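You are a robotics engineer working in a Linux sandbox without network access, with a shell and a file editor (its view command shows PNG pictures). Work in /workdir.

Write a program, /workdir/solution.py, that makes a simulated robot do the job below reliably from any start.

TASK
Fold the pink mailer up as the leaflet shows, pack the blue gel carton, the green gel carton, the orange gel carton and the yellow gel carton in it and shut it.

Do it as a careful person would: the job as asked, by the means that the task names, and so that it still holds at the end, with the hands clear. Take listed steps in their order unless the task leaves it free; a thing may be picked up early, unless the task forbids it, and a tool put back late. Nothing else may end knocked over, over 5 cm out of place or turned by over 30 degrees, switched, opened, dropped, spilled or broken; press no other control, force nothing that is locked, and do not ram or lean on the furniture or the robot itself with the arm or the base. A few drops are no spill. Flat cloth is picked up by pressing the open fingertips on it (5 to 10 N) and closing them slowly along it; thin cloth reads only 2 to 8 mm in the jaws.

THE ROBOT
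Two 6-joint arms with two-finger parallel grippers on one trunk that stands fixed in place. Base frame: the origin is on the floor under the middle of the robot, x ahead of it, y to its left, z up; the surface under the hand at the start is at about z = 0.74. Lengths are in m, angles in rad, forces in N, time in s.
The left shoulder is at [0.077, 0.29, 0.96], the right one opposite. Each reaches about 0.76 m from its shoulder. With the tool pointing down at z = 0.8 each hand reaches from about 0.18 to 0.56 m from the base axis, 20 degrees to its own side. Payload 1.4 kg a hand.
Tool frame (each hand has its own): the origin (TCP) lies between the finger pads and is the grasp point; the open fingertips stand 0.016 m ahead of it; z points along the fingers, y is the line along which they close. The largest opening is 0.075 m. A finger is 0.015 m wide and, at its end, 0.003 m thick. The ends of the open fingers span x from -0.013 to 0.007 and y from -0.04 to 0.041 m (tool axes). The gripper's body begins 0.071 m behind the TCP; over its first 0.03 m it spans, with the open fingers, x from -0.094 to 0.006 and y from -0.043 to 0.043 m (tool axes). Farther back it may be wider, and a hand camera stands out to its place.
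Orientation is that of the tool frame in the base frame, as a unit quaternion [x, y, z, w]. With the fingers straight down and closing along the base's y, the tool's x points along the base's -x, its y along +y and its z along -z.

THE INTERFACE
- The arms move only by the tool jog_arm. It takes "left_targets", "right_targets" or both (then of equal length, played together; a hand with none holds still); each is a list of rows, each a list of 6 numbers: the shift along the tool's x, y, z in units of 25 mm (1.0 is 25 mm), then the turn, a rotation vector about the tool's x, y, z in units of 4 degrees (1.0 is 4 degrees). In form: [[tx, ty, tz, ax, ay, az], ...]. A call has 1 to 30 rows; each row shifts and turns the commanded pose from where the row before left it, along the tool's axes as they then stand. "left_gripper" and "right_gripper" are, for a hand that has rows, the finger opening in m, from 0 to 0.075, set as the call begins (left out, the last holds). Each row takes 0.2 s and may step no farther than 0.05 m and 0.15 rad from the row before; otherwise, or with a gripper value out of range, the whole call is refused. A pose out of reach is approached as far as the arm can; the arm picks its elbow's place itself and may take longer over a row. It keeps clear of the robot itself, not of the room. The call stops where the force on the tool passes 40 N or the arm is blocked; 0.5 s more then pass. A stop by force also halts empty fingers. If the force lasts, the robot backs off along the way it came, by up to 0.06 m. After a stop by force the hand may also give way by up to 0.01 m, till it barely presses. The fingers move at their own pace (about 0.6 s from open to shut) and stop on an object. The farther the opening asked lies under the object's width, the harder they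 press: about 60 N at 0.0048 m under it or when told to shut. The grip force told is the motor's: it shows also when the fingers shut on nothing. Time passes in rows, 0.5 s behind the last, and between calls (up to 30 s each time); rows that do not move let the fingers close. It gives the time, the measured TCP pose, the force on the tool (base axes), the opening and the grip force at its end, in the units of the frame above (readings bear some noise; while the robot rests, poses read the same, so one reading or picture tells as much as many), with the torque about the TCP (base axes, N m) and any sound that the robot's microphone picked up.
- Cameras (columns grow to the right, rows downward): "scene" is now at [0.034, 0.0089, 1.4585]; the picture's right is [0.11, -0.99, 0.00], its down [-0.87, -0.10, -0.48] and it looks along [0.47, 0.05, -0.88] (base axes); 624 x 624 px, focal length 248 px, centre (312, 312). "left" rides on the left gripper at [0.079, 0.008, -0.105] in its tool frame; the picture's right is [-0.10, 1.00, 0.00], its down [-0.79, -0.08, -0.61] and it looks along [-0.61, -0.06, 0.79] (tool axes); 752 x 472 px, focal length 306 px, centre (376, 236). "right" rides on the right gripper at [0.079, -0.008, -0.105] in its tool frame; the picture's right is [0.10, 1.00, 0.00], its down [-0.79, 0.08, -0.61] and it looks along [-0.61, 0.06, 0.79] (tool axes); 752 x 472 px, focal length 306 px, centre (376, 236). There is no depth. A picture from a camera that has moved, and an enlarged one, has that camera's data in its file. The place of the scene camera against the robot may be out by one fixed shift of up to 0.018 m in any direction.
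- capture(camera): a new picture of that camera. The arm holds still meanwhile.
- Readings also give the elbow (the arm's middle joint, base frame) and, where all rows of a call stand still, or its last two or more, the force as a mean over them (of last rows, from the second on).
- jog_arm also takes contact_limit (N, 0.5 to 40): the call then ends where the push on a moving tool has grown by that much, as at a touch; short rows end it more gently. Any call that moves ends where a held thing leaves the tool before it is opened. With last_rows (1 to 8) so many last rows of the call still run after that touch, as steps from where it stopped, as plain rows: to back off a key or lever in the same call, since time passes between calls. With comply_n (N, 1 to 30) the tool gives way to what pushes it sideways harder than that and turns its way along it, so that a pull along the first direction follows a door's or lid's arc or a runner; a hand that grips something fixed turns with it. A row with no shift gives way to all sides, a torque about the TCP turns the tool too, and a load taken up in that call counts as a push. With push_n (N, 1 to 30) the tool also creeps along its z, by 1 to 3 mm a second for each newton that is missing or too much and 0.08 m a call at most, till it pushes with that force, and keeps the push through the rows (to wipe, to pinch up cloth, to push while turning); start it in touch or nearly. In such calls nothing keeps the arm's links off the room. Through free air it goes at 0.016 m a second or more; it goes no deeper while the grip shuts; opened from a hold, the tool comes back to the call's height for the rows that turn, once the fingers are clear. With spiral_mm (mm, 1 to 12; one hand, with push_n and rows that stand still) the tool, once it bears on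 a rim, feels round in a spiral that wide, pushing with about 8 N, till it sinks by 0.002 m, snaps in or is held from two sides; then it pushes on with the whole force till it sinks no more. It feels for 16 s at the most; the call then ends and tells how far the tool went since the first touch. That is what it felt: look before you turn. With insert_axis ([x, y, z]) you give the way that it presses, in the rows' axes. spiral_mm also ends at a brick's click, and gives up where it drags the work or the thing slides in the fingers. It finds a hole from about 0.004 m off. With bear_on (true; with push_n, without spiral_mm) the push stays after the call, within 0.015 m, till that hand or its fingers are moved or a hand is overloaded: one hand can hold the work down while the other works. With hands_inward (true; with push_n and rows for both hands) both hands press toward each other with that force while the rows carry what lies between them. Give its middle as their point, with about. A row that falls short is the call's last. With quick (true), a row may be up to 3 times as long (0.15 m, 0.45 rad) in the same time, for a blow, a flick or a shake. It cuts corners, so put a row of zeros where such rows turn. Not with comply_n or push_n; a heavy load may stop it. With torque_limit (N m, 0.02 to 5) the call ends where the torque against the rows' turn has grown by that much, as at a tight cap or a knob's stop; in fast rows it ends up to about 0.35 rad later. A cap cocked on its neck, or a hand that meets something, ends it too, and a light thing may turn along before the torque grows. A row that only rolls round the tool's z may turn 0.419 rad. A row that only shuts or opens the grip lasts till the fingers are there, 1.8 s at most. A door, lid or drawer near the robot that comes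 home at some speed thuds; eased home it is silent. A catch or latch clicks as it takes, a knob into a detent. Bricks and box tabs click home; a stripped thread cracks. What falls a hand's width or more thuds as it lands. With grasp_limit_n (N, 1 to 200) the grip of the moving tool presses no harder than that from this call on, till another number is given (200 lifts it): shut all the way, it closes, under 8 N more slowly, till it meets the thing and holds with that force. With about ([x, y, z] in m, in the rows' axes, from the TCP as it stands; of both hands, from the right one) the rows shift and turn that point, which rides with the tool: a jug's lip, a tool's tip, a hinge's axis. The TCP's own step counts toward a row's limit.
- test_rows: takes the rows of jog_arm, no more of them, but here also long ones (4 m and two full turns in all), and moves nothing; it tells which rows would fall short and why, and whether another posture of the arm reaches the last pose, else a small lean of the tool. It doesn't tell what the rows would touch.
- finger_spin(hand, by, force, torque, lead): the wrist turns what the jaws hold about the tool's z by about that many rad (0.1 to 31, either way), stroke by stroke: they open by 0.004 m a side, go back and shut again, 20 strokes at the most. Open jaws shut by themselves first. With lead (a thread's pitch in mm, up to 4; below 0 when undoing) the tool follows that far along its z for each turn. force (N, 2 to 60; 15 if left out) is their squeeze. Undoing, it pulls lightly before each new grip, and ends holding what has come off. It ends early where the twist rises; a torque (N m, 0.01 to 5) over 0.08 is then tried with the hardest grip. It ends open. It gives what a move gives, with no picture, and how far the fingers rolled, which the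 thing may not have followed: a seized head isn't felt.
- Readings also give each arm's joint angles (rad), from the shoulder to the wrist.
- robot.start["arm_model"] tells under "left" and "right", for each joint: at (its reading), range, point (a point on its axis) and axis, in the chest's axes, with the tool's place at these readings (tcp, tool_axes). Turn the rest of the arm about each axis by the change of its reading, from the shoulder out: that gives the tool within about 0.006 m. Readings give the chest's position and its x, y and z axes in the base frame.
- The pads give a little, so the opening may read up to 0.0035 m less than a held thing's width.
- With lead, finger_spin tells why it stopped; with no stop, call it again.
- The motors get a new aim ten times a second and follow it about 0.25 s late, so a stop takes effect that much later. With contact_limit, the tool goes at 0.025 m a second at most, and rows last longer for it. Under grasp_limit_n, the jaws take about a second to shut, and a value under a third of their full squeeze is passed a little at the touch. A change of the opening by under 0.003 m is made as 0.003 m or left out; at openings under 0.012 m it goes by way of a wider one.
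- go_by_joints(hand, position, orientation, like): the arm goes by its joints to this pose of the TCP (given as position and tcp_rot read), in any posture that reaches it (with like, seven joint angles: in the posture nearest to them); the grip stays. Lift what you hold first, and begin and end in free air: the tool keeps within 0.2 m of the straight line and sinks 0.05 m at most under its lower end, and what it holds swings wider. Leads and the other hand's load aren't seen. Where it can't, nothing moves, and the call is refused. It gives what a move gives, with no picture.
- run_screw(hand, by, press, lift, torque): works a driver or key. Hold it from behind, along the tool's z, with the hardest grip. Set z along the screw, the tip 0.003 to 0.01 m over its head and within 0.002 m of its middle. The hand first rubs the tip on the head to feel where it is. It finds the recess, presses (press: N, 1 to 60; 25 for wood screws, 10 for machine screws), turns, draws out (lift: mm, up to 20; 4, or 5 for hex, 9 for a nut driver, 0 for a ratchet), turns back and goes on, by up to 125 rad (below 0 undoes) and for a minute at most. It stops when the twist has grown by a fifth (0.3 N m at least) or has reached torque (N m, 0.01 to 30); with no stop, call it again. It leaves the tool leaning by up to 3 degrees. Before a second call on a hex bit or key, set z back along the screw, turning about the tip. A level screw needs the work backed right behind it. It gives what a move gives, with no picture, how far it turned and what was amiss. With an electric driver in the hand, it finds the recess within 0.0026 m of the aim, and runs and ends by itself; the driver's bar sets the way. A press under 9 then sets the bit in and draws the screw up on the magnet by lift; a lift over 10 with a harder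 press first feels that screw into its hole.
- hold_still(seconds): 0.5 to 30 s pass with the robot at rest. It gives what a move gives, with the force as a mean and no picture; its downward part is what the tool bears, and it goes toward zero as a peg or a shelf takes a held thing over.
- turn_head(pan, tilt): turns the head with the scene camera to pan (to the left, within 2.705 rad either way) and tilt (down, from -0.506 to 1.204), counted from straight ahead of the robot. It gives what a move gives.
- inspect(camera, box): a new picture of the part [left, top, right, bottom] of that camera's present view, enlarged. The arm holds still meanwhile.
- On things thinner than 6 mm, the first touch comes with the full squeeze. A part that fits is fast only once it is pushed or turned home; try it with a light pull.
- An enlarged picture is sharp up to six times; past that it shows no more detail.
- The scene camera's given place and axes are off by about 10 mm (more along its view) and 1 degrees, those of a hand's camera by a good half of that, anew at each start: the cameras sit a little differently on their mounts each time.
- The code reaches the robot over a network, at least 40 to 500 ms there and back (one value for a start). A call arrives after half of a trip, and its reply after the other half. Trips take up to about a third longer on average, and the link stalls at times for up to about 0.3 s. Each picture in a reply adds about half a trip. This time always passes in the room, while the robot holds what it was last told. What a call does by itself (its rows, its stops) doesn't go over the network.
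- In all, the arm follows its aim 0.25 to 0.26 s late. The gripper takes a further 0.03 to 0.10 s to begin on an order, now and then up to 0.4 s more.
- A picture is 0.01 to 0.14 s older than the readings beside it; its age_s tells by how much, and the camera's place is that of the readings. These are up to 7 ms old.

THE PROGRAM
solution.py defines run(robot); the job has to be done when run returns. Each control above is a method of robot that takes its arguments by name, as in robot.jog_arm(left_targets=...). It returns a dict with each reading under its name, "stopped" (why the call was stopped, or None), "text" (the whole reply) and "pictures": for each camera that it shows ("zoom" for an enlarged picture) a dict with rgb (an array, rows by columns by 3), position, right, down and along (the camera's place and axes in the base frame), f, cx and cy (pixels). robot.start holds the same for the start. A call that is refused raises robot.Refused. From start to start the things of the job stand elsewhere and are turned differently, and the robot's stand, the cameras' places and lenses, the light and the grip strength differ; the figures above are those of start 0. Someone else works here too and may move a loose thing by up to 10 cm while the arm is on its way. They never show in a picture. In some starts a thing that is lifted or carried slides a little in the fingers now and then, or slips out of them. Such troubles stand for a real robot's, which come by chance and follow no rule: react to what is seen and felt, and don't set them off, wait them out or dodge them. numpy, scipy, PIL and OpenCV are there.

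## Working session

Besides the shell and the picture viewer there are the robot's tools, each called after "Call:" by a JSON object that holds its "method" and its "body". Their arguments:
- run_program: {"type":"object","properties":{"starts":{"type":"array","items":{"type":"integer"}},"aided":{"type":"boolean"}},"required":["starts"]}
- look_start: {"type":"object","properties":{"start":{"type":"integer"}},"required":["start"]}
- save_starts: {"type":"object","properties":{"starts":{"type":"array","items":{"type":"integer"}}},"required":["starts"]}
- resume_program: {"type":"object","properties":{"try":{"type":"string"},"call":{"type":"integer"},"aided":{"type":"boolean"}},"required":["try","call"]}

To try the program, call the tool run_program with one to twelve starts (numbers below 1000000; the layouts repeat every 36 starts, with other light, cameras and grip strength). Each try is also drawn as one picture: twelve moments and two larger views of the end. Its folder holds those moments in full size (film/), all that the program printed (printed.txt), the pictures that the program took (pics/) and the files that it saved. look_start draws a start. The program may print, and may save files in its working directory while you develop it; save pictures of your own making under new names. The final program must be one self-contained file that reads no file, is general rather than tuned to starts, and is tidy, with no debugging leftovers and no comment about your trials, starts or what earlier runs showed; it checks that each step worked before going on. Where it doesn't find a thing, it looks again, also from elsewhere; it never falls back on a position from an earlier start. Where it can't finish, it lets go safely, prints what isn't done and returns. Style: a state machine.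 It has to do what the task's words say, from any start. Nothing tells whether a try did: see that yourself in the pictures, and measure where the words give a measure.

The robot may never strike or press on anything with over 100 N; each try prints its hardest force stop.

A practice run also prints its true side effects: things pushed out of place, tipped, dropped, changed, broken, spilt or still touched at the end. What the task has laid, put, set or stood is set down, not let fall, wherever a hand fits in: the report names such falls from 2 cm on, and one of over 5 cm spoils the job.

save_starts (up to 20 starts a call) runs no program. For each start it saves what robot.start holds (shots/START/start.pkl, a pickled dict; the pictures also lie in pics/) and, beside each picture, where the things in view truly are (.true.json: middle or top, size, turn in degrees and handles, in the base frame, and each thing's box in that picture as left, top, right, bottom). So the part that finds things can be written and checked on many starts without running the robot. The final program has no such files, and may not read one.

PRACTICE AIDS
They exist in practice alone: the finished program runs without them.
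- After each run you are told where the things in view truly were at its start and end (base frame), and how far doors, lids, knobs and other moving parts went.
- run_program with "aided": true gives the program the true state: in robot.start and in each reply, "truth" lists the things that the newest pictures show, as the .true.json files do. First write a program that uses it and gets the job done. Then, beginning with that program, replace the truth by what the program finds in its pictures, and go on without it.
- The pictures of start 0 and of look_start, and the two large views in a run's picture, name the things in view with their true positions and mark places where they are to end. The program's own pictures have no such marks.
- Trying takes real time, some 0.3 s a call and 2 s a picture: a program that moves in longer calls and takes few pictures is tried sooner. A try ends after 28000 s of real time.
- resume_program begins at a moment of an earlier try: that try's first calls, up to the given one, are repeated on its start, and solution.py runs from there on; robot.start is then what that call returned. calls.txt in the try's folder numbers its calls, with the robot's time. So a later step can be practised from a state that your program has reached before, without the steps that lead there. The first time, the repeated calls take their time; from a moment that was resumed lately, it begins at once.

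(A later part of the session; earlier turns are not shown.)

```bash
cd /workdir && wc -l src/*.py exp/*.py dev/*.py && ls runs | tail -5
```

```text
    56 src/00_head.py
    68 src/10_kin.py
    97 src/20_card.py
   191 src/30_world.py
   137 src/35_tracks.py
   181 src/37_moves.py
   143 src/40_motion.py
    30 exp/cal1.py
    42 exp/common.py
    37 exp/pry.py
    43 exp/pry1.py
     9 exp/pry2.py
    51 dev/card0.py
   885 dev/core.py
    38 dev/feas.py
    14 dev/fit0.py
     6 dev/io0.py
   102 dev/lib0.py
    37 dev/mock.py
    13 dev/mont.py
    17 dev/t1.py
    45 dev/t2.py
    22 dev/t3.py
    14 dev/t4.py
    21 dev/t5.py
    17 dev/v1.py
  2316 total
017_start8
017_start9
018_start7
019_start7
020_start7
```

```bash
cd /workdir && cat src/00_head.py src/10_kin.py src/20_card.py src/30_world.py
```

```text
"""Fold the pink mailer, pack the four gel cartons and shut it.

Lengths are in mm and angles in rad, unless a name or comment says otherwise.
"""
import cv2
import numpy as np
from scipy.ndimage import gaussian_filter1d, map_coordinates
from scipy.optimize import least_squares
from scipy.spatial.transform import Rotation

DEG = np.pi / 180
TABLE = 740.0
UP = np.array([0.0, 0.0, 1.0])


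class Trouble(Exception):
    """A step could not be planned or did not work."""


def turn(vector):
    """Rotation matrices of rotation vectors."""
    vector = np.asarray(vector, float)
    return Rotation.from_rotvec(vector.reshape(-1, 3)).as_matrix().reshape(vector.shape + (3,))


def turn_vector(matrix):
    """Rotation vectors of rotation matrices."""
    return Rotation.from_matrix(matrix.reshape(-1, 3, 3)).as_rotvec().reshape(matrix.shape[:-1])


def about(axis, angle):
    """Rotation matrices about the x (0), y (1) or z (2) axis."""
    angle = np.asarray(angle, float)
    i, j = (axis + 1) % 3, (axis + 2) % 3
    matrix = np.zeros(angle.shape + (3, 3))
    matrix[..., axis, axis] = 1
    matrix[..., i, i] = matrix[..., j, j] = np.cos(angle)
    matrix[..., j, i] = np.sin(angle)
    matrix[..., i, j] = -np.sin(angle)
    return matrix


def unit(vector):
    vector = np.asarray(vector, float)
    return vector / (np.linalg.norm(vector, axis=-1, keepdims=True) + 1e-12)


def tool_axes(z, x):
    """Tool orientation with the fingers along z and the x axis as near to x as can be."""
    z, x = unit(z), np.asarray(x, float)
    x = unit(x - z * (x * z).sum(-1, keepdims=True))
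    return np.stack([x, np.cross(z, x), np.broadcast_to(z, x.shape)], -1)


def apply(matrix, vector):
    return np.einsum('...ij,...j->...i', matrix, vector)
# ---------------------------------------------------------------- arm kinematics

UPPER_ARM, FOREARM, WRIST_LINK, SHOULDER_OUT, ELBOW_ZERO = 264.0, 252.2, 73.7, 20.0, 0.2402
WRIST_TO_TCP = np.array([44.0, 0.0, 166.6])
JOINT_LOW = np.array([-2.5, -1.536, 0.42, -1.536, -1.536, -2.059])
JOINT_HIGH = np.array([2.5, 2.059, 3.054, 1.536, 1.536, 2.059])
STIFFNESS = np.array([80.0, 80.0, 80.0, 10.0, 10.0, 10.0]) * 1000
TIP = np.array([0.0, 0.0, 16.0])


def arm_base(side):
    return np.array([60.0, 300.0 * side, 960.0])


def arm_chain(q, side):
    """Shoulder, elbow, the two wrist joints, the TCP and the tool axes at joint angles q."""
    swing, shoulder, elbow, bend, yaw, roll = np.moveaxis(np.asarray(q, float), -1, 0)
    pitch = shoulder + elbow + bend
    out = np.stack([np.cos(swing), np.sin(swing), 0 * swing], -1)
    points = [arm_base(side) + SHOULDER_OUT * out]
    for length, angle in ((UPPER_ARM, shoulder), (FOREARM, shoulder + elbow - ELBOW_ZERO), (WRIST_LINK, pitch)):
        points.append(points[-1] + length * (np.sin(angle)[..., None] * out + np.cos(angle)[..., None] * UP))
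    axes = about(2, swing) @ about(1, pitch) @ about(0, -yaw) @ about(2, roll)
    return points, points[-1] + axes @ WRIST_TO_TCP, axes


def tool_pose(q, side):
    return arm_chain(q, side)[1:]


def joints_for(tcp, axes, side):
    """Joint angles that give a tool pose; nan where it is out of reach."""
    wrist = tcp - axes @ WRIST_TO_TCP - arm_base(side)
    swing = np.arctan2(wrist[..., 1], wrist[..., 0])
    local = about(2, -swing) @ axes
    pitch = np.arctan2(local[..., 0, 2], local[..., 2, 2]) % (2 * np.pi)
    yaw = np.arcsin(np.clip(local[..., 1, 2], -1, 1))
    roll = np.arctan2(local[..., 1, 0], local[..., 1, 1])
    out = np.hypot(wrist[..., 0], wrist[..., 1]) - SHOULDER_OUT - WRIST_LINK * np.sin(pitch)
    up = wrist[..., 2] - WRIST_LINK * np.cos(pitch)
    cosine = (out ** 2 + up ** 2 - UPPER_ARM ** 2 - FOREARM ** 2) / (2 * UPPER_ARM * FOREARM)
    fold = np.where(abs(cosine) <= 1, np.arccos(np.clip(cosine, -1, 1)), np.nan)
    shoulder = np.arctan2(out, up) - np.arctan2(FOREARM * np.sin(fold), UPPER_ARM + FOREARM * np.cos(fold))
    elbow = fold + ELBOW_ZERO
    return np.stack([swing, shoulder, elbow, pitch - shoulder - elbow, yaw, roll], -1)


def spot_rates(q, side, spot):
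    """How a spot of the tool moves with each joint (one row for each joint)."""
    tcp, axes = tool_pose(q[..., None, :] + 1e-5 * np.eye(7, 6), side)
    places = tcp + apply(axes, spot)
    return (places[..., :6, :] - places[..., 6:, :]) / 1e-5


def joint_room(q):
    """How far the nearest joint is from its end; negative where q is not feasible."""
    return np.nan_to_num(np.minimum(q - JOINT_LOW, JOINT_HIGH - q).min(-1), nan=-1.0)


def gravity_load(q):
    """Rough torque (N m) that the arm's weight puts on each joint."""
    def energy(angles):
        (_, elbow, bend, wrist), _, axes = arm_chain(angles, 1)
        hand = wrist + axes @ np.array([8.0, 0.0, 75.0])
        return 9.81e-3 * (1.15 * elbow + 0.5 * bend + 0.8 * wrist + 0.7 * hand)[..., 2]
    q = np.asarray(q, float)[..., None, :]
    step = 1e-4 * np.eye(6)
    return (energy(q + step) - energy(q - step)) / 2e-4
# ---------------------------------------------------------------- the mailer
# Its own frame: u to the right, v from the front wall toward the lid, w up from the middle of the board.

BOARD = 2.8
HALF_DEPTH, HALF_WIDTH, WALL = 66.5, 108.3, 63.0
EAR_AT, WING_AT, LID_AT, TUCK_AT, LID_DEPTH = 105.0, 96.6, 129.5, 258.5, 129.0
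EAR_SHAPE = [(105, 69.8), (163.5, 69.8), (167.2, 73.3), (167.2, 111.8), (142.2, 125.1), (105, 127.8)]
WING_SHAPE = [(96.6, 131.8), (106.1, 133.8), (115.5, 138.9), (124.8, 147.3), (134.1, 158.4), (143.3, 174.2),
              (150.6, 187.2), (150.6, 233.5), (96.6, 251.9)]
TUCK_SHAPE = [(92.4, 258.5), (92.4, 293), (90, 303.5), (83, 311.5), (71, 315)]
SIDES = {1: 'right', -1: 'left'}


class Panel:
    """A rigid part of the blank: its outline when flat and the crease that joins it to its parent."""

    def __init__(self, parent, hinge, outward, outline):
        self.parent = parent
        self.hinge = np.array([*hinge, 0.0])
        self.outward = np.array([*outward, 0.0])
        self.axis = np.cross(self.outward, UP)
        outline = np.array(outline, float)
        edges = np.roll(outline, -1, 0) - outline
        if (outline[:, 0] * edges[:, 1] - outline[:, 1] * edges[:, 0]).sum() < 0:
            outline = outline[::-1]
            edges = np.roll(outline, -1, 0) - outline
        self.outline = np.c_[outline, np.zeros(len(outline))]
        self.normals = unit(np.c_[edges[:, 1], -edges[:, 0], np.zeros(len(outline))])
        self.offsets = (self.normals * self.outline).sum(1)
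        self.middle = self.outline.mean(0)
        self.radius = np.linalg.norm(self.outline - self.middle, axis=1).max()


def make_panels():
    def rectangle(u0, u1, v0, v1):
        return [(u0, v0), (u1, v0), (u1, v1), (u0, v1)]

    panels = {
        'base': Panel(None, (0, 0), (0, 1), rectangle(-HALF_WIDTH, HALF_WIDTH, -HALF_DEPTH, HALF_DEPTH)),
        'front': Panel('base', (0, -HALF_DEPTH), (0, -1), rectangle(-EAR_AT, EAR_AT, -LID_AT, -HALF_DEPTH)),
        'back': Panel('base', (0, HALF_DEPTH), (0, 1), rectangle(-EAR_AT, EAR_AT, HALF_DEPTH, LID_AT)),
        'lid': Panel('back', (0, LID_AT), (0, 1), rectangle(-WING_AT, WING_AT, LID_AT, TUCK_AT)),
        'tuck': Panel('lid', (0, TUCK_AT), (0, 1), TUCK_SHAPE + [(-u, v) for u, v in TUCK_SHAPE[::-1]])}
    for side, name in SIDES.items():
        for part, parent, at, shape in (
                ('front ear', 'front', EAR_AT, [(u, -v) for u, v in EAR_SHAPE]),
                ('back ear', 'back', EAR_AT, EAR_SHAPE),
                ('outer', 'base', HALF_WIDTH, rectangle(HALF_WIDTH, 171.3, -68, 68)),
                ('top', name + ' outer', 171.3, rectangle(171.3, 178.1, -64.4, 64.4)),
                ('inner', name + ' top', 178.1, [(178.1, -64.3), (238.9, -60.8), (238.9, 60.8), (178.1, 64.3)]),
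                ('wing', 'lid', WING_AT, WING_SHAPE)):
            panels[f'{name} {part}'] = Panel(parent, (side * at, 0), (side, 0), [(side * u, v) for u, v in shape])
    return panels


PANELS = make_panels()


class Mailer:
    """Where the mailer lies and how far each crease is folded."""

    def __init__(self, place, axes, angles=None):
        self.place, self.axes = np.array(place, float), axes
        self.angles = {**dict.fromkeys(PANELS, 0.0), **(angles or {})}
        self.frames = {'base': (self.place, axes)}
        for name, panel in PANELS.items():
            if panel.parent:
                origin, parent_axes = self.frames[panel.parent]
                own_axes = parent_axes @ about(int(panel.axis[0] == 0), panel.axis.sum() * self.angles[name])
                self.frames[name] = origin + (parent_axes - own_axes) @ panel.hinge, own_axes

    @classmethod
    def lying(cls, x, y, heading, angles=None):
        return cls((x, y, TABLE + BOARD / 2), about(2, heading), angles)

    @property
    def heading(self):
        return np.arctan2(self.axes[1, 0], self.axes[0, 0])

    def folded(self, angles):
        return Mailer(self.place, self.axes, {**self.angles, **angles})

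    def point(self, name, flat):
        """Where points of a panel, given as on the flat blank, are now."""
        origin, axes = self.frames[name]
        return origin + np.asarray(flat, float) @ axes.T

    def way(self, name, flat):
        return np.asarray(flat, float) @ self.frames[name][1].T

    def distance(self, name, points):
        """Distance of points from a panel's surface."""
        panel, (origin, axes) = PANELS[name], self.frames[name]
        normals = np.vstack([panel.normals, UP]) @ axes.T
        offsets = np.append(panel.offsets, 0) + normals @ origin
        values = normals.astype(points.dtype) @ points.T - offsets[:, None].astype(points.dtype)
        return np.hypot(np.maximum(values[:-1].max(0), 0), values[-1]) - BOARD / 2
# ---------------------------------------------------------------- room for the arms
# An arm is a set of balls; the fingers, which have to work close to the card, get many small ones.

def finger_balls():
    balls = []
    for z, thickness, count in ((14.5, 3, 3), (9, 4, 3), (2, 5, 4), (-6, 6.5, 4), (-15, 8.5, 4), (-26, 12, 4),
                                (-38, 16, 4), (-52, 21, 4), (-63, 22, 4)):
        back = max(-7 - 1.04 * (16 - z), -92)
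        for x in np.linspace(7 - thickness / 2, back + thickness / 2 + 1.5, count):
            balls.append((x, thickness / 2, z, thickness / 2))
    return np.array(balls)


FINE_FINGER = finger_balls()
ROUGH_FINGER = np.array([(0, 2, 10, 8), (-8, 3, -8, 15), (-10, 7, -36, 19), (-42, 7, -36, 17), (-10, 11, -60, 19),
                         (-45, 11, -60, 19), (-76, 11, -60, 17)], float)
PALM = np.array([(x, y, -86, 16) for x in (-78, -55, -32, -10) for y in (-28, 0, 28)]
                + [(-44, 0, -114, 31), (-44, 0, -140, 31), (-44, 0, -168, 37), (86, 0, -118, 23)]
                + [(x, 0, -126, 12) for x in (0, 20, 40, 60)], float)
LINKS = np.array([(0, 0.35, 45), (0, 0.6, 45), (0, 0.82, 48), (1, 0.0, 55), (1, 0.25, 45), (1, 0.45, 38),
                  (1, 0.62, 36), (1, 0.8, 36), (2, 0.0, 40), (2, 0.5, 38)])


def hand_balls(gap, finger=ROUGH_FINGER):
    """The hand's balls in the tool frame (x, y, z, radius), the fingers' first."""
    finger = finger + (0, gap / 2, 0, 0)
    return np.vstack([finger, finger * (1, -1, 1, 1), PALM])


def placed(balls, tcp, axes):
    middles = tcp[..., None, :] + balls[:, :3] @ np.swapaxes(axes, -1, -2)
    return np.concatenate([middles, np.broadcast_to(balls[:, 3:], middles.shape[:-1] + (1,))], -1).astype('f4')


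def link_balls(joints):
    joints, link = np.stack(joints, -2), LINKS[:, 0].astype(int)
    middles = joints[..., link, :] + LINKS[:, 1:2] * (joints[..., link + 1, :] - joints[..., link, :])
    return np.concatenate([middles, np.broadcast_to(LINKS[:, 2:], middles.shape[:-1] + (1,))], -1).astype('f4')


def arm_balls(q, side, gap):
    joints, tcp, axes = arm_chain(q, side)
    return np.concatenate([placed(hand_balls(gap), tcp, axes), link_balls(joints)], -2)


def card_room(mailer, balls, wanted, names=PANELS):
    """Free distance of each ball from the named panels and the table, exact up to the wanted one."""
    points, radii = np.ascontiguousarray(balls[..., :3]).reshape(-1, 3), balls[..., 3].ravel()
    result = points[:, 2] - TABLE
    for name in names:
        origin, axes = mailer.frames[name]
        near = np.flatnonzero(abs(points @ axes[:, 2].astype('f4') - np.float32(origin @ axes[:, 2]))
                              < radii + (wanted + BOARD))
        if len(near):
            result[near] = np.minimum(result[near], mailer.distance(name, points[near]))
    return (result - radii).reshape(balls.shape[:-1])


def hand_room(mailer, tcp, axes, gap, wanted, touch=False, held=()):
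    """Least free distance of the hand from the card and the table.

    With touch, the fingers get an allowance that fades with the distance from their tips. Held panels don't count.
    """
    balls = hand_balls(gap, FINE_FINGER)
    fingers, names = 2 * len(FINE_FINGER), PANELS.keys() - set(held)
    room = card_room(mailer, placed(balls[fingers:], tcp, axes), wanted, names).min(-1)
    away = np.linalg.norm(balls[:fingers, ::2] - TIP[::2], axis=1)
    allowance = touch * np.clip(wanted + 1 - 0.16 * np.maximum(away - 8, 0), 0, None)
    free = room > 0
    room[free] = np.minimum(room[free], (allowance + card_room(
        mailer, placed(balls[:fingers], tcp[free], axes[free]), wanted, names)).min(-1))
    return np.minimum(room, wanted)


def ball_room(balls, others, wanted):
    """Free distance of each ball from a set of other balls, exact up to the wanted one."""
    flat = balls.reshape(-1, 4)
    low, high = (others[:, :3] - others[:, 3:]).min(0), (others[:, :3] + others[:, 3:]).max(0)
    near = np.flatnonzero(np.maximum(low - flat[:, :3], flat[:, :3] - high).max(1) < flat[:, 3] + wanted)
    result = np.full(len(flat), 1e3, 'f4')
    centre = others[0, :3]
    far = others[:, :3] - centre
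    for part in np.array_split(near, 1 + len(near) * len(others) // 1000000):
        own = flat[part, :3] - centre
        squares = (own ** 2).sum(1)[:, None] + (far ** 2).sum(1) - 2 * own @ far.T
        result[part] = (np.sqrt(np.maximum(squares, 0)) - others[:, 3]).min(1, initial=1e3) - flat[part, 3]
    return result.reshape(balls.shape[:-1])


class Block:
    """An upright box that the arms keep away from."""

    def __init__(self, middle, size, heading=0.0):
        self.middle, self.half = np.array(middle, 'f4'), np.array(size, 'f4') / 2
        self.axes = about(2, heading).astype('f4')

    def room(self, balls):
        beyond = abs((balls[..., :3] - self.middle) @ self.axes) - self.half
        outside = np.maximum(beyond, 0)
        return np.sqrt(np.einsum('...i,...i', outside, outside)) - balls[..., 3]


TRUNK = [Block((30, 0, 820), (270, 860, 160)), Block((0, 0, 1200), (90, 90, 700)),
         Block((60, 300, 940), (110, 110, 140)), Block((60, -300, 940), (110, 110, 140))]
ARM_GAP = 14.0


class Scene:
    """All that one arm has to keep clear of."""

    def __init__(self, mailer, blocks=(), other=None, load=None):
        self.mailer, self.blocks, self.other, self.load = mailer, list(blocks), other, load

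    def outer_room(self, q, side, gap, wanted):
        """Least free distance from all but the card and the table."""
        balls = arm_balls(q, side, gap)
        room = np.min([block.room(balls[:, :-len(LINKS)]).min(1) for block in TRUNK], axis=0)
        for block in self.blocks:
            room = np.minimum(room, block.room(balls).min(1))
        if self.other is not None:
            room = np.minimum(room, ball_room(balls, self.other, wanted + ARM_GAP).min(1) - ARM_GAP)
        return room

    def room(self, q, side, gap, wanted):
        """Least free distance of the arm and its load in each posture of q, up to the wanted one."""
        joints, tcp, axes = arm_chain(q, side)
        rest = link_balls(joints)
        room = np.minimum(self.outer_room(q, side, gap, wanted), hand_room(self.mailer, tcp, axes, gap, wanted))
        if self.load is not None:
            load = placed(self.load, tcp, axes)
            rest = np.concatenate([rest, load], 1)
            room = np.min([room] + [block.room(load).min(1) for block in TRUNK + self.blocks], axis=0)
        return np.minimum(room, card_room(self.mailer, rest, wanted).min(1))


JOINT_REACH = np.array([450.0, 500.0, 400.0, 260.0, 190.0, 90.0])


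def joint_line(a, b, step=8.0):
    """Postures from a (left out) to b, so close that no part of the arm moves much over step between two."""
    count = int(np.linalg.norm((b - a) * JOINT_REACH) / step) + 1
    return a + (b - a) * np.arange(1, count + 1)[:, None] / count


def find_path(scene, side, gap, start, goal, room=20.0):
    """Corner postures of a free path between two postures (two trees grown toward each other, then shortened)."""
    ends = np.array([start, goal])
    end_room = scene.room(ends, side, gap, room)

    def free_part(a, b):
        line = joint_line(a, b)
        away = np.linalg.norm((line[:, None] - ends) * JOINT_REACH, axis=-1)
        needed = np.minimum(end_room - 1.5 + 0.1 * away, room - 0.01).min(1)
        blocked = np.flatnonzero(scene.room(line, side, gap, room) < needed)
        return (line, True) if not len(blocked) else (line[:blocked[0]], False)

    def trace(tree, index):
        return [] if index < 0 else trace(tree, tree[1][index]) + [tree[0][index]]

    def grow(tree, target, limit):
        spans = np.linalg.norm((np.array(tree[0]) - target) * JOINT_REACH, axis=1)
        near = int(spans.argmin())
        share = min(1.0, limit / max(spans[near], 1e-6))
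        line, whole = free_part(tree[0][near], tree[0][near] + share * (target - tree[0][near]))
        if len(line):
            tree[0].append(line[-1] if whole else line[len(line) // 2])
            tree[1].append(near)
        return len(line) > 0, whole and share == 1.0

    if free_part(start, goal)[1]:
        return [start, goal]
    random = np.random.default_rng(0)
    trees = ([start], [-1]), ([goal], [-1])
    for attempt in range(3000):
        tree, other = trees[attempt % 2], trees[1 - attempt % 2]
        centre = start + random.random() * (goal - start) if random.random() < 0.6 else tree[0][0]
        spread = random.choice([40, 100, 250]) / np.maximum(JOINT_REACH, 200)
        target = np.clip(centre + spread * random.normal(size=6), JOINT_LOW + 0.03, JOINT_HIGH - 0.03)
        if grow(tree, target, 150)[0] and grow(other, tree[0][-1], 1e9)[1]:
            break
    else:
        raise Trouble('no free path for the arm')
    path = trace(trees[0], len(trees[0][0]) - 1) + trace(trees[1], len(trees[1][0]) - 1)[-2::-1]
    for _ in range(40):
        if len(path) < 3:
            break
        i, j = sorted(random.choice(len(path) - 1, 2, replace=False))
        a, b = (path[k] + random.random() * (path[k + 1] - path[k]) for k in (i, j))
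        if free_part(a, b)[1]:
            path = path[:i + 1] + [a, b] + path[j + 1:]
    return path
```

```bash
cd /workdir && cat src/35_tracks.py src/37_moves.py src/40_motion.py
```

```text
# ---------------------------------------------------------------- tracks
# A track is a row of stations in the mailer's frame. Each station offers the same number of tool poses (ways); the
# planner picks one way for each station, changing between neighbouring ways only.

WANTED_ROOM, LEAST_ROOM, WANTED_JOINT_ROOM, LEAST_JOINT_ROOM = 12.0, 5.0, 0.3, 0.07


def tool_grid():
    """Orientations of a tool that points down or aslant, and for each its neighbours."""
    ways = []
    for tilt in np.arange(0, 73, 12) * DEG:
        for heading in np.linspace(0, 2 * np.pi, max(1, round(28 * np.sin(tilt))), endpoint=False):
            lean = turn(tilt * np.array([np.cos(heading), np.sin(heading), 0]))
            ways.append(lean @ about(2, np.arange(20) * np.pi / 10) @ about(1, np.pi))
    ways = np.concatenate(ways)
    quaternions = Rotation.from_matrix(ways).as_quat().astype('f4')
    nearness = abs(quaternions @ quaternions.T)
    neighbours = np.argsort(-nearness, axis=1)[:, :13]
    apart = 2 * np.arccos(np.minimum(np.take_along_axis(nearness, neighbours, 1), 1))
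    return ways, neighbours, 3 * apart ** 2


GRID, GRID_NEIGHBOURS, GRID_STEP_COST = tool_grid()


def at_origin(angles):
    return Mailer.lying(0, 0, 0, angles)


def shortfall(value, wanted, least):
    """0 from the wanted value up, 1 at the least one and infinite below it."""
    return np.where(value >= least, (np.maximum(wanted - value, 0) / (wanted - least)) ** 2, np.inf)


class Station:
    """Tool poses to choose from, the mailer's shape meanwhile and the force that the fingertips are to exert."""

    def __init__(self, mailer, tips, axes, gap=0.0, touch=True, held=(), force=None, cost=0.0, spot=None):
        self.mailer, self.gap, self.touch, self.held, self.force = mailer, gap, touch, held, force
        self.axes, self.spot = axes, spot
        self.tcp = tips - axes @ TIP
        self.cost = cost + self.hand_cost(mailer)

    def hand_cost(self, mailer):
        room = hand_room(mailer, self.tcp, self.axes, self.gap, WANTED_ROOM, self.touch, self.held)
        return shortfall(room, WANTED_ROOM, LEAST_ROOM)


class Plan:
    """One arm's way along a track."""

    def __init__(self, track, side, ways, q, cost):
        self.track, self.side, self.ways, self.q, self.cost = track, side, ways, q, cost

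    def balls(self):
        return np.concatenate([arm_balls(q, self.side, station.gap) for q, station in zip(self.q, self.track.stations)])


class Track:
    def __init__(self, stations, neighbours=None, step_cost=None, **facts):
        count = len(stations[0].tcp)
        self.stations, self.facts = stations, facts
        self.neighbours = np.arange(count)[:, None] if neighbours is None else neighbours
        self.step_cost = np.zeros(self.neighbours.shape) if step_cost is None else step_cost
        self.cost = self.pruned(np.array([station.cost for station in stations]))

    def pruned(self, cost):
        """The costs, with the ways ruled out that no chain through all stations uses."""
        for order in (range(len(cost)), range(len(cost) - 1, -1, -1)):
            for before, now in zip(order, order[1:]):
                cost[now][np.isinf(cost[before][self.neighbours]).all(1)] = np.inf
        return cost

    def solve(self, mailer, side, blocks=(), other=None):
        """The cheapest plan for one arm with the mailer where it lies, or None."""
        cost, postures = self.cost.copy(), np.zeros(self.cost.shape + (6,))
        shift = mailer.place * (1, 1, 0)
        for k, station in enumerate(self.stations):
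            ways = np.flatnonzero(np.isfinite(cost[k] + (cost[k - 1][self.neighbours].min(1) if k else 0)))
            postures[k, ways] = joints_for(station.tcp[ways] @ mailer.axes.T + shift,
                                           mailer.axes @ station.axes[ways], side)
            cost[k] += shortfall(joint_room(postures[k]), WANTED_JOINT_ROOM, LEAST_JOINT_ROOM)
            if np.isinf(cost[k]).all():
                return None
        cost, scene = self.pruned(cost), Scene(mailer, blocks, other)
        checked = np.zeros(cost.shape, bool)
        for breadth in (0.3, 1.0, 3.0, np.inf):
            through, ways = self.cheapest(cost)
            if ways is None or checked[np.arange(len(ways)), ways].all():
                break
            for k, station in enumerate(self.stations):
                new = np.flatnonzero(~checked[k] & (through[k] < through[k].min() + breadth))
                if len(new):
                    cost[k, new] += self.arm_cost(station, scene, side, postures[k, new])
                    checked[k, new] = True
        through, ways = self.cheapest(cost)
        if ways is None:
            return None
        return Plan(self, side, ways, postures[np.arange(len(ways)), ways], through[0].min() / len(ways))

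    @staticmethod
    def arm_cost(station, scene, side, q):
        """What it costs that the arm comes near things, or that the command for a push comes near its limits."""
        shape = scene.mailer.folded(station.mailer.angles)
        room = np.minimum(scene.outer_room(q, side, station.gap, WANTED_ROOM),
                          card_room(shape, link_balls(arm_chain(q, side)[0]), WANTED_ROOM).min(1))
        cost = shortfall(room, WANTED_ROOM, LEAST_ROOM)
        if station.force is not None:
            command = q + spot_rates(q, side, TIP) @ (scene.mailer.axes @ station.force) / STIFFNESS
            cost += shortfall(joint_room(command), 0.1, 0.04) + 2 * ((command - q) ** 2).sum(1)
            cost += shortfall(Scene(None).outer_room(command, side, station.gap, WANTED_ROOM), WANTED_ROOM, LEAST_ROOM)
        return cost

    def cheapest(self, cost):
        """The cost of the best chain through each way of each station, and the best chain."""
        ahead, behind = cost.copy(), cost.copy()
        for k in range(1, len(cost)):
            behind[k] += (behind[k - 1][self.neighbours] + self.step_cost).min(1)
            ahead[-1 - k] += (ahead[-k][self.neighbours] + self.step_cost).min(1)
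        if np.isinf(ahead[0]).all():
            return None, None
        ways = [ahead[0].argmin()]
        for k in range(1, len(cost)):
            near = self.neighbours[ways[-1]]
            ways.append(near[(ahead[k][near] + self.step_cost[ways[-1]]).argmin()])
        return ahead + behind - np.where(np.isinf(cost), 0, cost), np.array(ways)


def solve_pair(work, hold, mailer, side, blocks):
    """Plans for a working arm and for the other arm, which holds the mailer down; None if they don't fit together."""
    first, holder = work.solve(mailer, side, blocks), hold.solve(mailer, -side, blocks)
    if not (first and holder):
        return None
    pairs = [(first, hold.solve(mailer, -side, blocks, first.balls()))]
    if not pairs[0][1] or pairs[0][1].cost > holder.cost + 0.3:
        pairs.append((work.solve(mailer, side, blocks, holder.balls()), holder))
    return min((pair for pair in pairs if all(pair)), key=lambda pair: pair[0].cost + pair[1].cost, default=None)
# ---------------------------------------------------------------- the tracks of the single folds

OVERFOLD = 140 * DEG
PRY_PRESS, HOLD_PRESS, PRY_BACK = 24.0, 18.0, 4.0


def combinations(*choices):
    return [column.ravel() for column in np.meshgrid(*choices, indexing='ij')]


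def tip_reach(axes, normal):
    """How far a fingertip stands out from its middle in some direction."""
    return (5.5 * abs(axes[..., 0] @ normal) + 2.0 * abs(axes[..., 1] @ normal))[..., None]


def on_outside(mailer, name, flat, axes, away=0.0):
    """Where the shut fingertips are when they touch a point on the outer face of a panel."""
    normal = -mailer.way(name, UP)
    return mailer.point(name, flat) + normal * (BOARD / 2 + away + tip_reach(axes, normal))


def panel_spot(name, out, along):
    """The flat point of a panel that lies so far out from its crease and at that place along it."""
    panel = PANELS[name]
    return panel.hinge + np.multiply.outer(out, panel.outward) + np.multiply.outer(along, abs(panel.axis))


def jaw_axes(closing, pointing, sign, lean):
    """Tools that close along a line and, from pointing one way, lean about that line."""
    y = np.multiply.outer(sign, closing)
    z = np.multiply.outer(np.cos(lean), pointing) + np.multiply.outer(np.sin(lean), np.cross(closing, pointing))
    return np.stack([np.cross(y, z), y, z], -1)


def pry_track(angles, name, length, places, top):
    """One finger presses the parent just behind the crease, the other takes the edge, and the hand rolls over."""
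    mailer, panel = at_origin(angles), PANELS[name]
    sign, lean, along = combinations([1, -1], np.arange(-30, 41, 10) * DEG, places)
    axes = jaw_axes(panel.outward, -UP, sign, lean)
    width = length + PRY_BACK
    anchor = panel_spot(name, -PRY_BACK, along) + UP * (TABLE + BOARD + 5.5 * abs(np.sin(lean))[:, None])

    def station(roll, gap, up=0.0, **more):
        rolled = turn(roll * panel.axis)
        return Station(mailer.folded({name: max(roll, angles.get(name, 0))}),
                       anchor + rolled @ panel.outward * gap / 2 + UP * up, rolled @ axes, gap, held=[name], **more)

    level, open_gap = -BOARD / width, min(75.0, width + 7)
    stations = [station(level, open_gap, 30, touch=False, cost=2 * lean ** 2), station(level, open_gap, 3)]
    stations += [station(roll, width, force=-UP * PRY_PRESS) for roll in np.linspace(level, top, 6)]
    return Track(stations + [station(top, open_gap, 30, touch=False)], name=name, width=width)


def hold_track(shapes, spots):
    """The shut fingers press the base down while the mailer goes through some shapes."""
    ways = GRID[(GRID[:, 2, 2] < -0.45) & (np.arange(len(GRID)) % 2 == 0)]
    spots = np.array(spots, float)
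    axes = np.tile(ways, (len(spots), 1, 1))
    tips = np.repeat(np.c_[spots, np.full(len(spots), TABLE + BOARD)], len(ways), 0) + UP * tip_reach(axes, UP)
    press = Station(shapes[0], tips, axes, force=-UP * HOLD_PRESS)
    for shape in shapes[1:]:
        press.cost = np.maximum(press.cost, press.hand_cost(shape))
    above = [Station(shape, tips + UP * 25, axes, touch=False) for shape in (shapes[0], shapes[-1])]
    return Track([above[0], press, above[1]])


def free_track(stations, **facts):
    return Track(stations, GRID_NEIGHBOURS, GRID_STEP_COST, **facts)


def hook_stations(mailer, name, length, along, depth):
    """The shut fingertips slide in under an edge that stands a little above the table."""
    rest = mailer.angles[name]
    stations = []
    for out, height, lead in ((length + 25, 22, 0), (length + 12, 4, 0), (length - depth / 2, 3, 8 * DEG),
                              (length - depth, 4, 16 * DEG)):
        tips = panel_spot(name, out, along) + UP * (TABLE + height + tip_reach(GRID, UP))
        stations.append(Station(mailer.folded({name: rest + lead}), tips, GRID, touch=height < 20))
    return stations


def swing_stations(mailer, name, spot, angles, push, lead_until=0.0):
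    """The fingertips push on the outer face of a panel through some angles."""
    stations = []
    for angle in angles:
        shape = mailer.folded({name: angle})
        stations.append(Station(shape.folded({name: angle + 0.4 * max(lead_until - angle, 0)}),
                                on_outside(shape, name, spot, GRID), GRID, force=push * shape.way(name, UP)))
    return stations


def leave_stations(mailer, name, spot, angles):
    """The fingertips let a panel spring back through some angles and come away from it."""
    stations = swing_stations(mailer, name, spot, angles, 0.0)
    shape = stations[-1].mailer
    return stations + [Station(shape, on_outside(shape, name, spot, GRID, 14) - GRID[:, :, 2] * 10, GRID, touch=False)]


def front_track(angles, along):
    mailer, spot = at_origin(angles), panel_spot('front', 45.0, along)
    stations = hook_stations(mailer, 'front', WALL, along, 16)
    stations += swing_stations(mailer, 'front', spot, np.linspace(22 * DEG, OVERFOLD, 9), 5.0, 70 * DEG)
    return free_track(stations + leave_stations(mailer, 'front', spot, np.array([120, 100, 82]) * DEG))


def ear_track(angles, name):
    mailer = at_origin(angles)
    spot = panel_spot(name, 48.0, np.sign(PANELS[name].middle[1]) * (HALF_DEPTH + 30))
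    stations = leave_stations(mailer, name, spot, [angles.get(name, 0)])[1:]
    stations += swing_stations(mailer, name, spot, np.linspace(angles.get(name, 0), 132 * DEG, 10), 3.0)
    return free_track(stations + leave_stations(mailer, name, spot, np.array([115, 97, 80]) * DEG))


def pinch_track(shapes, name, out, places, slants, folds, gap=24.0):
    """The fingers pinch a panel by its faces and take it through some shapes.

    folds gives for each shape the range of angles that the pinched panel's own crease may have.
    """
    steps = np.arange(min(low for low, _ in folds), max(high for _, high in folds) + DEG, 10 * DEG)
    sign, slant, along, fold = combinations([1, -1], slants, places, steps)
    panel = PANELS[name]
    grip = jaw_axes(UP, -panel.outward, sign, slant)
    flat = panel_spot(name, out, along) + grip @ TIP

    def station(shape, span, back=0.0, **more):
        origin, parent = shape.frames[panel.parent]
        own = parent @ turn(np.multiply.outer(fold, panel.axis))
        tips = origin + parent @ panel.hinge + apply(own, flat - panel.hinge - back * grip[:, :, 2])
        allowed = (fold > span[0] - 5.01 * DEG) & (fold < span[1] + 5.01 * DEG)
        return Station(shape, tips, own @ grip, held=[name], cost=np.where(allowed, 0, np.inf), **more)

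    stations = [station(shapes[0], folds[0], 55, gap=gap, touch=False), station(shapes[0], folds[0], gap=gap)]
    stations += [station(shape, span, gap=BOARD) for shape, span in zip(shapes, folds)]
    stations += [station(shapes[-1], folds[-1], gap=gap), station(shapes[-1], folds[-1], 55, gap=gap, touch=False)]
    index = np.arange(len(fold))
    change = np.clip(index[:, None] % len(steps) + np.arange(-2, 3), 0, len(steps) - 1) - index[:, None] % len(steps)
    return Track(stations, index[:, None] + change, 0.02 * change ** 2, fold=fold)


def back_track(angles, wing):
    mailer, rest = at_origin(angles), angles[wing]
    backs = np.array([0, 15, 30, 45, 60, 75, 90, 105, 120, 130, 140, 120, 100, 83]) * DEG
    folds = [(rest, rest)] + [(0, rest + 10 * DEG)] * 7 + [(0, 10 * DEG)] * 6
    return pinch_track([mailer.folded({'back': back}) for back in backs], wing, 36.0, [200.0, 215.0],
                       np.arange(-60, 61, 15) * DEG, folds)


ROLL_SHAPES = np.array([(12, 6, 24), (24, 12, 30), (37, 18, 35), (50, 24, 40), (62, 30, 45), (73, 37, 50), (83, 45, 55),
                        (90, 54, 61), (90, 63, 68), (90, 72, 76), (90, 81, 83), (90, 90, 90)]) * DEG


def roll_track(angles, side):
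    """One finger lifts the side flap and rolls it over; the other comes to lie outside the outer wall."""
    outer, top, inner = (f'{SIDES[side]} {part}' for part in ('outer', 'top', 'inner'))
    mailer, panel = at_origin(angles), PANELS[inner]
    tilts = np.arange(0, 65, 8) * DEG
    sign, lean, along, tilt = combinations([1, -1], np.arange(-40, 41, 10) * DEG, [-30.0, -12.0, 10.0], tilts)
    upright = jaw_axes(panel.outward, -UP, sign, lean)
    tilted = turn(np.multiply.outer(-tilt, panel.axis))
    axes, across = tilted @ upright, tilted @ panel.outward
    stations = []
    for out, height, lead in ((86, 22, 0), (73, 4, 0), (53, 3, 8 * DEG), (45, 4, 16 * DEG)):
        tips = panel_spot(inner, out, along) + UP * (TABLE + height + tip_reach(axes, UP))
        stations.append(Station(mailer.folded({inner: angles[inner] + lead}), tips, axes, touch=height < 20))
    for shape_angles in ROLL_SHAPES:
        shape, total = mailer.folded(dict(zip((outer, top, inner), shape_angles))), shape_angles.sum()
        tips = on_outside(shape, inner, panel_spot(inner, 36.0, along), axes)
        if total < 130 * DEG:
            stations.append(Station(shape.folded({inner: shape_angles[2] + 0.4 * max(70 * DEG - total, 0)}), tips, axes))
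            continue
        normal = -shape.way(outer, UP)
        gap = (BOARD / 2 - (tips - shape.point(outer, PANELS[outer].hinge)) @ normal) / (across @ normal)
        best = np.argmin(abs(tilt - np.clip(0.45 * (260 * DEG - total), 0, 48 * DEG)))
        gap = float(np.clip(gap[best], 9.5, 70))
        stations.append(Station(shape, tips + across * gap / 2, axes, gap, held=[outer, top, inner],
                                cost=np.where(abs(tilt - tilt[best]) < DEG, 0, np.inf)))
    middle = tips + across * gap / 2
    stations += [Station(shape, middle + UP * up, axes, 30.0, touch=up == 0, held=[outer, top, inner]) for up in (0, 60)]
    index = np.arange(len(tilt))
    change = np.clip(index[:, None] % len(tilts) + np.arange(-2, 3), 0, len(tilts) - 1) - index[:, None] % len(tilts)
    return Track(stations, index[:, None] + change, 0.02 * change ** 2)
# ---------------------------------------------------------------- moving the arms

NOMINAL_MOUNT = {1: ((79.0, 7.6, -105.2), (-28.45, -31.36, 91.84)), -1: ((79.0, -8.0, -104.2), (-30.55, -27.71, 81.17))}
FLEX_PER_NM = np.array([0, 0, 0, 0.6, 0.6, 0.6]) * DEG
STICTION = np.array([0.26, 0.70, 0.44, 0.41, 0.44, 0.40]) * DEG


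class Arm:
    """One arm. Postures are true joint angles: the readings corrected by what its camera has shown."""

    def __init__(self, name, side):
        self.name, self.side = name, side
        self.offsets = np.zeros(6)
        place, rotation = NOMINAL_MOUNT[side]
        self.mount = np.array(place), turn(np.array(rotation) * DEG)
        self.reading = self.command = self.aim = None
        self.gap = self.opening = 75.0
        self.lean = np.zeros(6)

    def read(self, reply):
        angles = reply[self.name + '_joint angles']
        self.reading = np.array([-self.side * angles[0], angles[1], angles[3], angles[4],
                                 self.side * (angles[5] - np.pi / 2), -self.side * angles[6]])
        self.gap = 1000 * reply[self.name + '_finger_gap']

    def true(self, reading):
        return reading + self.offsets - FLEX_PER_NM * gravity_load(reading)

    def as_read(self, q):
        return q - self.offsets + FLEX_PER_NM * gravity_load(q)

    @property
    def q(self):
        return self.true(self.reading)

    @property
    def pose(self):
        return tool_pose(self.q, self.side)

    def point(self, spot=TIP):
        tcp, axes = self.pose
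        return tcp + axes @ spot

    def posture(self, point, axes, spot=TIP):
        """The posture that brings a spot of the tool to a point."""
        return joints_for(point - apply(axes, spot), axes, self.side)

    def balls(self):
        return arm_balls(self.q, self.side, self.gap)

    def commands(self, path, force=None, spot=TIP):
        """Commands that take the soft, sticking joints along a path while a spot of the tool pushes with a force."""
        leans = []
        for step in np.diff(np.vstack([self.aim, path]), axis=0):
            self.lean = np.clip(self.lean + step / (0.08 * DEG), -1, 1)
            leans.append(self.lean)
        self.aim = path[-1]
        commands = self.as_read(path) + STICTION * np.array(leans)
        if force is not None:
            commands = commands + apply(spot_rates(path, self.side, spot), np.asarray(force, float)) / STIFFNESS
        return commands

    def rows_to(self, commands):
        """Rows of jog_arm that lead from the present command through the given ones."""
        places, axes = tool_pose(np.vstack([self.command, commands]), self.side)
        back = np.swapaxes(axes[:-1], 1, 2)
        return np.c_[apply(back, np.diff(places, axis=0)) / 25, turn_vector(back @ axes[1:]) / (4 * DEG)].tolist()


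class Body:
    """Both arms and the link to the robot."""

    def __init__(self, robot):
        self.robot = robot
        self.arms = self.left, self.right = Arm('left', 1), Arm('right', -1)
        self.log = []
        self.take(robot.start)
        for arm in self.arms:
            arm.command, arm.aim = arm.reading, arm.q

    def other(self, arm):
        return self.arms[arm is self.left]

    def take(self, reply):
        self.reply = reply
        for arm in self.arms:
            arm.read(reply)
            self.log.append((arm.name, arm.command, arm.reading, reply['t']))

    def anchor(self, arm, reading):
        """Give the arm an absolute command, so that the rows start from a known pose."""
        tcp, axes = tool_pose(reading, arm.side)
        arm.command = reading
        self.take(self.robot.go_by_joints(hand=arm.name, position=(tcp / 1000).tolist(),
                                          orientation=Rotation.from_matrix(axes).as_quat().tolist()))
        arm.aim = arm.true(reading)

    def move(self, arm, path, force=None, spot=TIP, **options):
        self.send({arm: arm.commands(np.atleast_2d(path), force, spot)}, **options)

    def settle(self, arm, tolerance=0.7):
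        """Nudge a free arm until its readings are where it is meant to be."""
        for _ in range(4):
            error = arm.aim - arm.q
            if np.linalg.norm(error * JOINT_REACH) < 1.5 * tolerance:
                break
            wrong = abs(error * JOINT_REACH) > tolerance / 2
            lean = np.where(wrong, np.sign(error), arm.lean)
            step = wrong * error + 0.85 * STICTION * (lean - arm.lean)
            arm.lean = lean
            self.send({arm: np.array([arm.command + step] * 2)})

    def send(self, commands, **options):
        """Play joint commands (one a row) for one or both arms."""
        count = max(map(len, commands.values()))
        commands = {arm: rows[np.minimum(np.arange(count), len(rows) - 1)] for arm, rows in commands.items()}
        sizes = np.max([np.linalg.norm(np.reshape(arm.rows_to(rows), (-1, 2, 3)), axis=2).max(1)
                        for arm, rows in commands.items()], axis=0)
        clock = np.r_[0, np.cumsum(np.floor(sizes / 1.8) + 1)]
        ticks = np.arange(1, clock[-1] + 1)
        commands = {arm: np.stack([np.interp(ticks, clock, column) for column in np.vstack([arm.command, rows]).T], 1)
                    for arm, rows in commands.items()}
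        for first in range(0, len(ticks), 30):
            call = dict(options)
            for arm, rows in commands.items():
                part = rows[first:first + 30]
                call[arm.name + '_targets'] = arm.rows_to(part)
                call[arm.name + '_gripper'] = arm.opening / 1000
                arm.command = part[-1]
            self.take(self.robot.jog_arm(**call))
            if self.reply['stopped'] or 'short by' in self.reply['text']:
                raise Trouble(f"the arm was stopped: {self.reply['stopped'] or self.reply['text']}")


def timed(path, side, step):
    """Postures along a path, one for each row, with the tool moving step mm a row at most."""
    fine = np.vstack([path[0]] + [joint_line(a, b, 2.0) for a, b in zip(path, path[1:])])
    places, axes = tool_pose(fine, side)
    turns = np.linalg.norm(turn_vector(np.swapaxes(axes[:-1], 1, 2) @ axes[1:]), axis=1)
    cost = np.maximum(np.linalg.norm(np.diff(places, axis=0), axis=1) / step, turns / min(0.11, step / 120))
    clock = np.r_[0, np.cumsum(cost + 1e-9)]
    ticks = np.linspace(0, clock[-1], int(clock[-1]) + 2)[1:]
    return np.stack([np.interp(ticks, clock, column) for column in fine.T], 1)
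```

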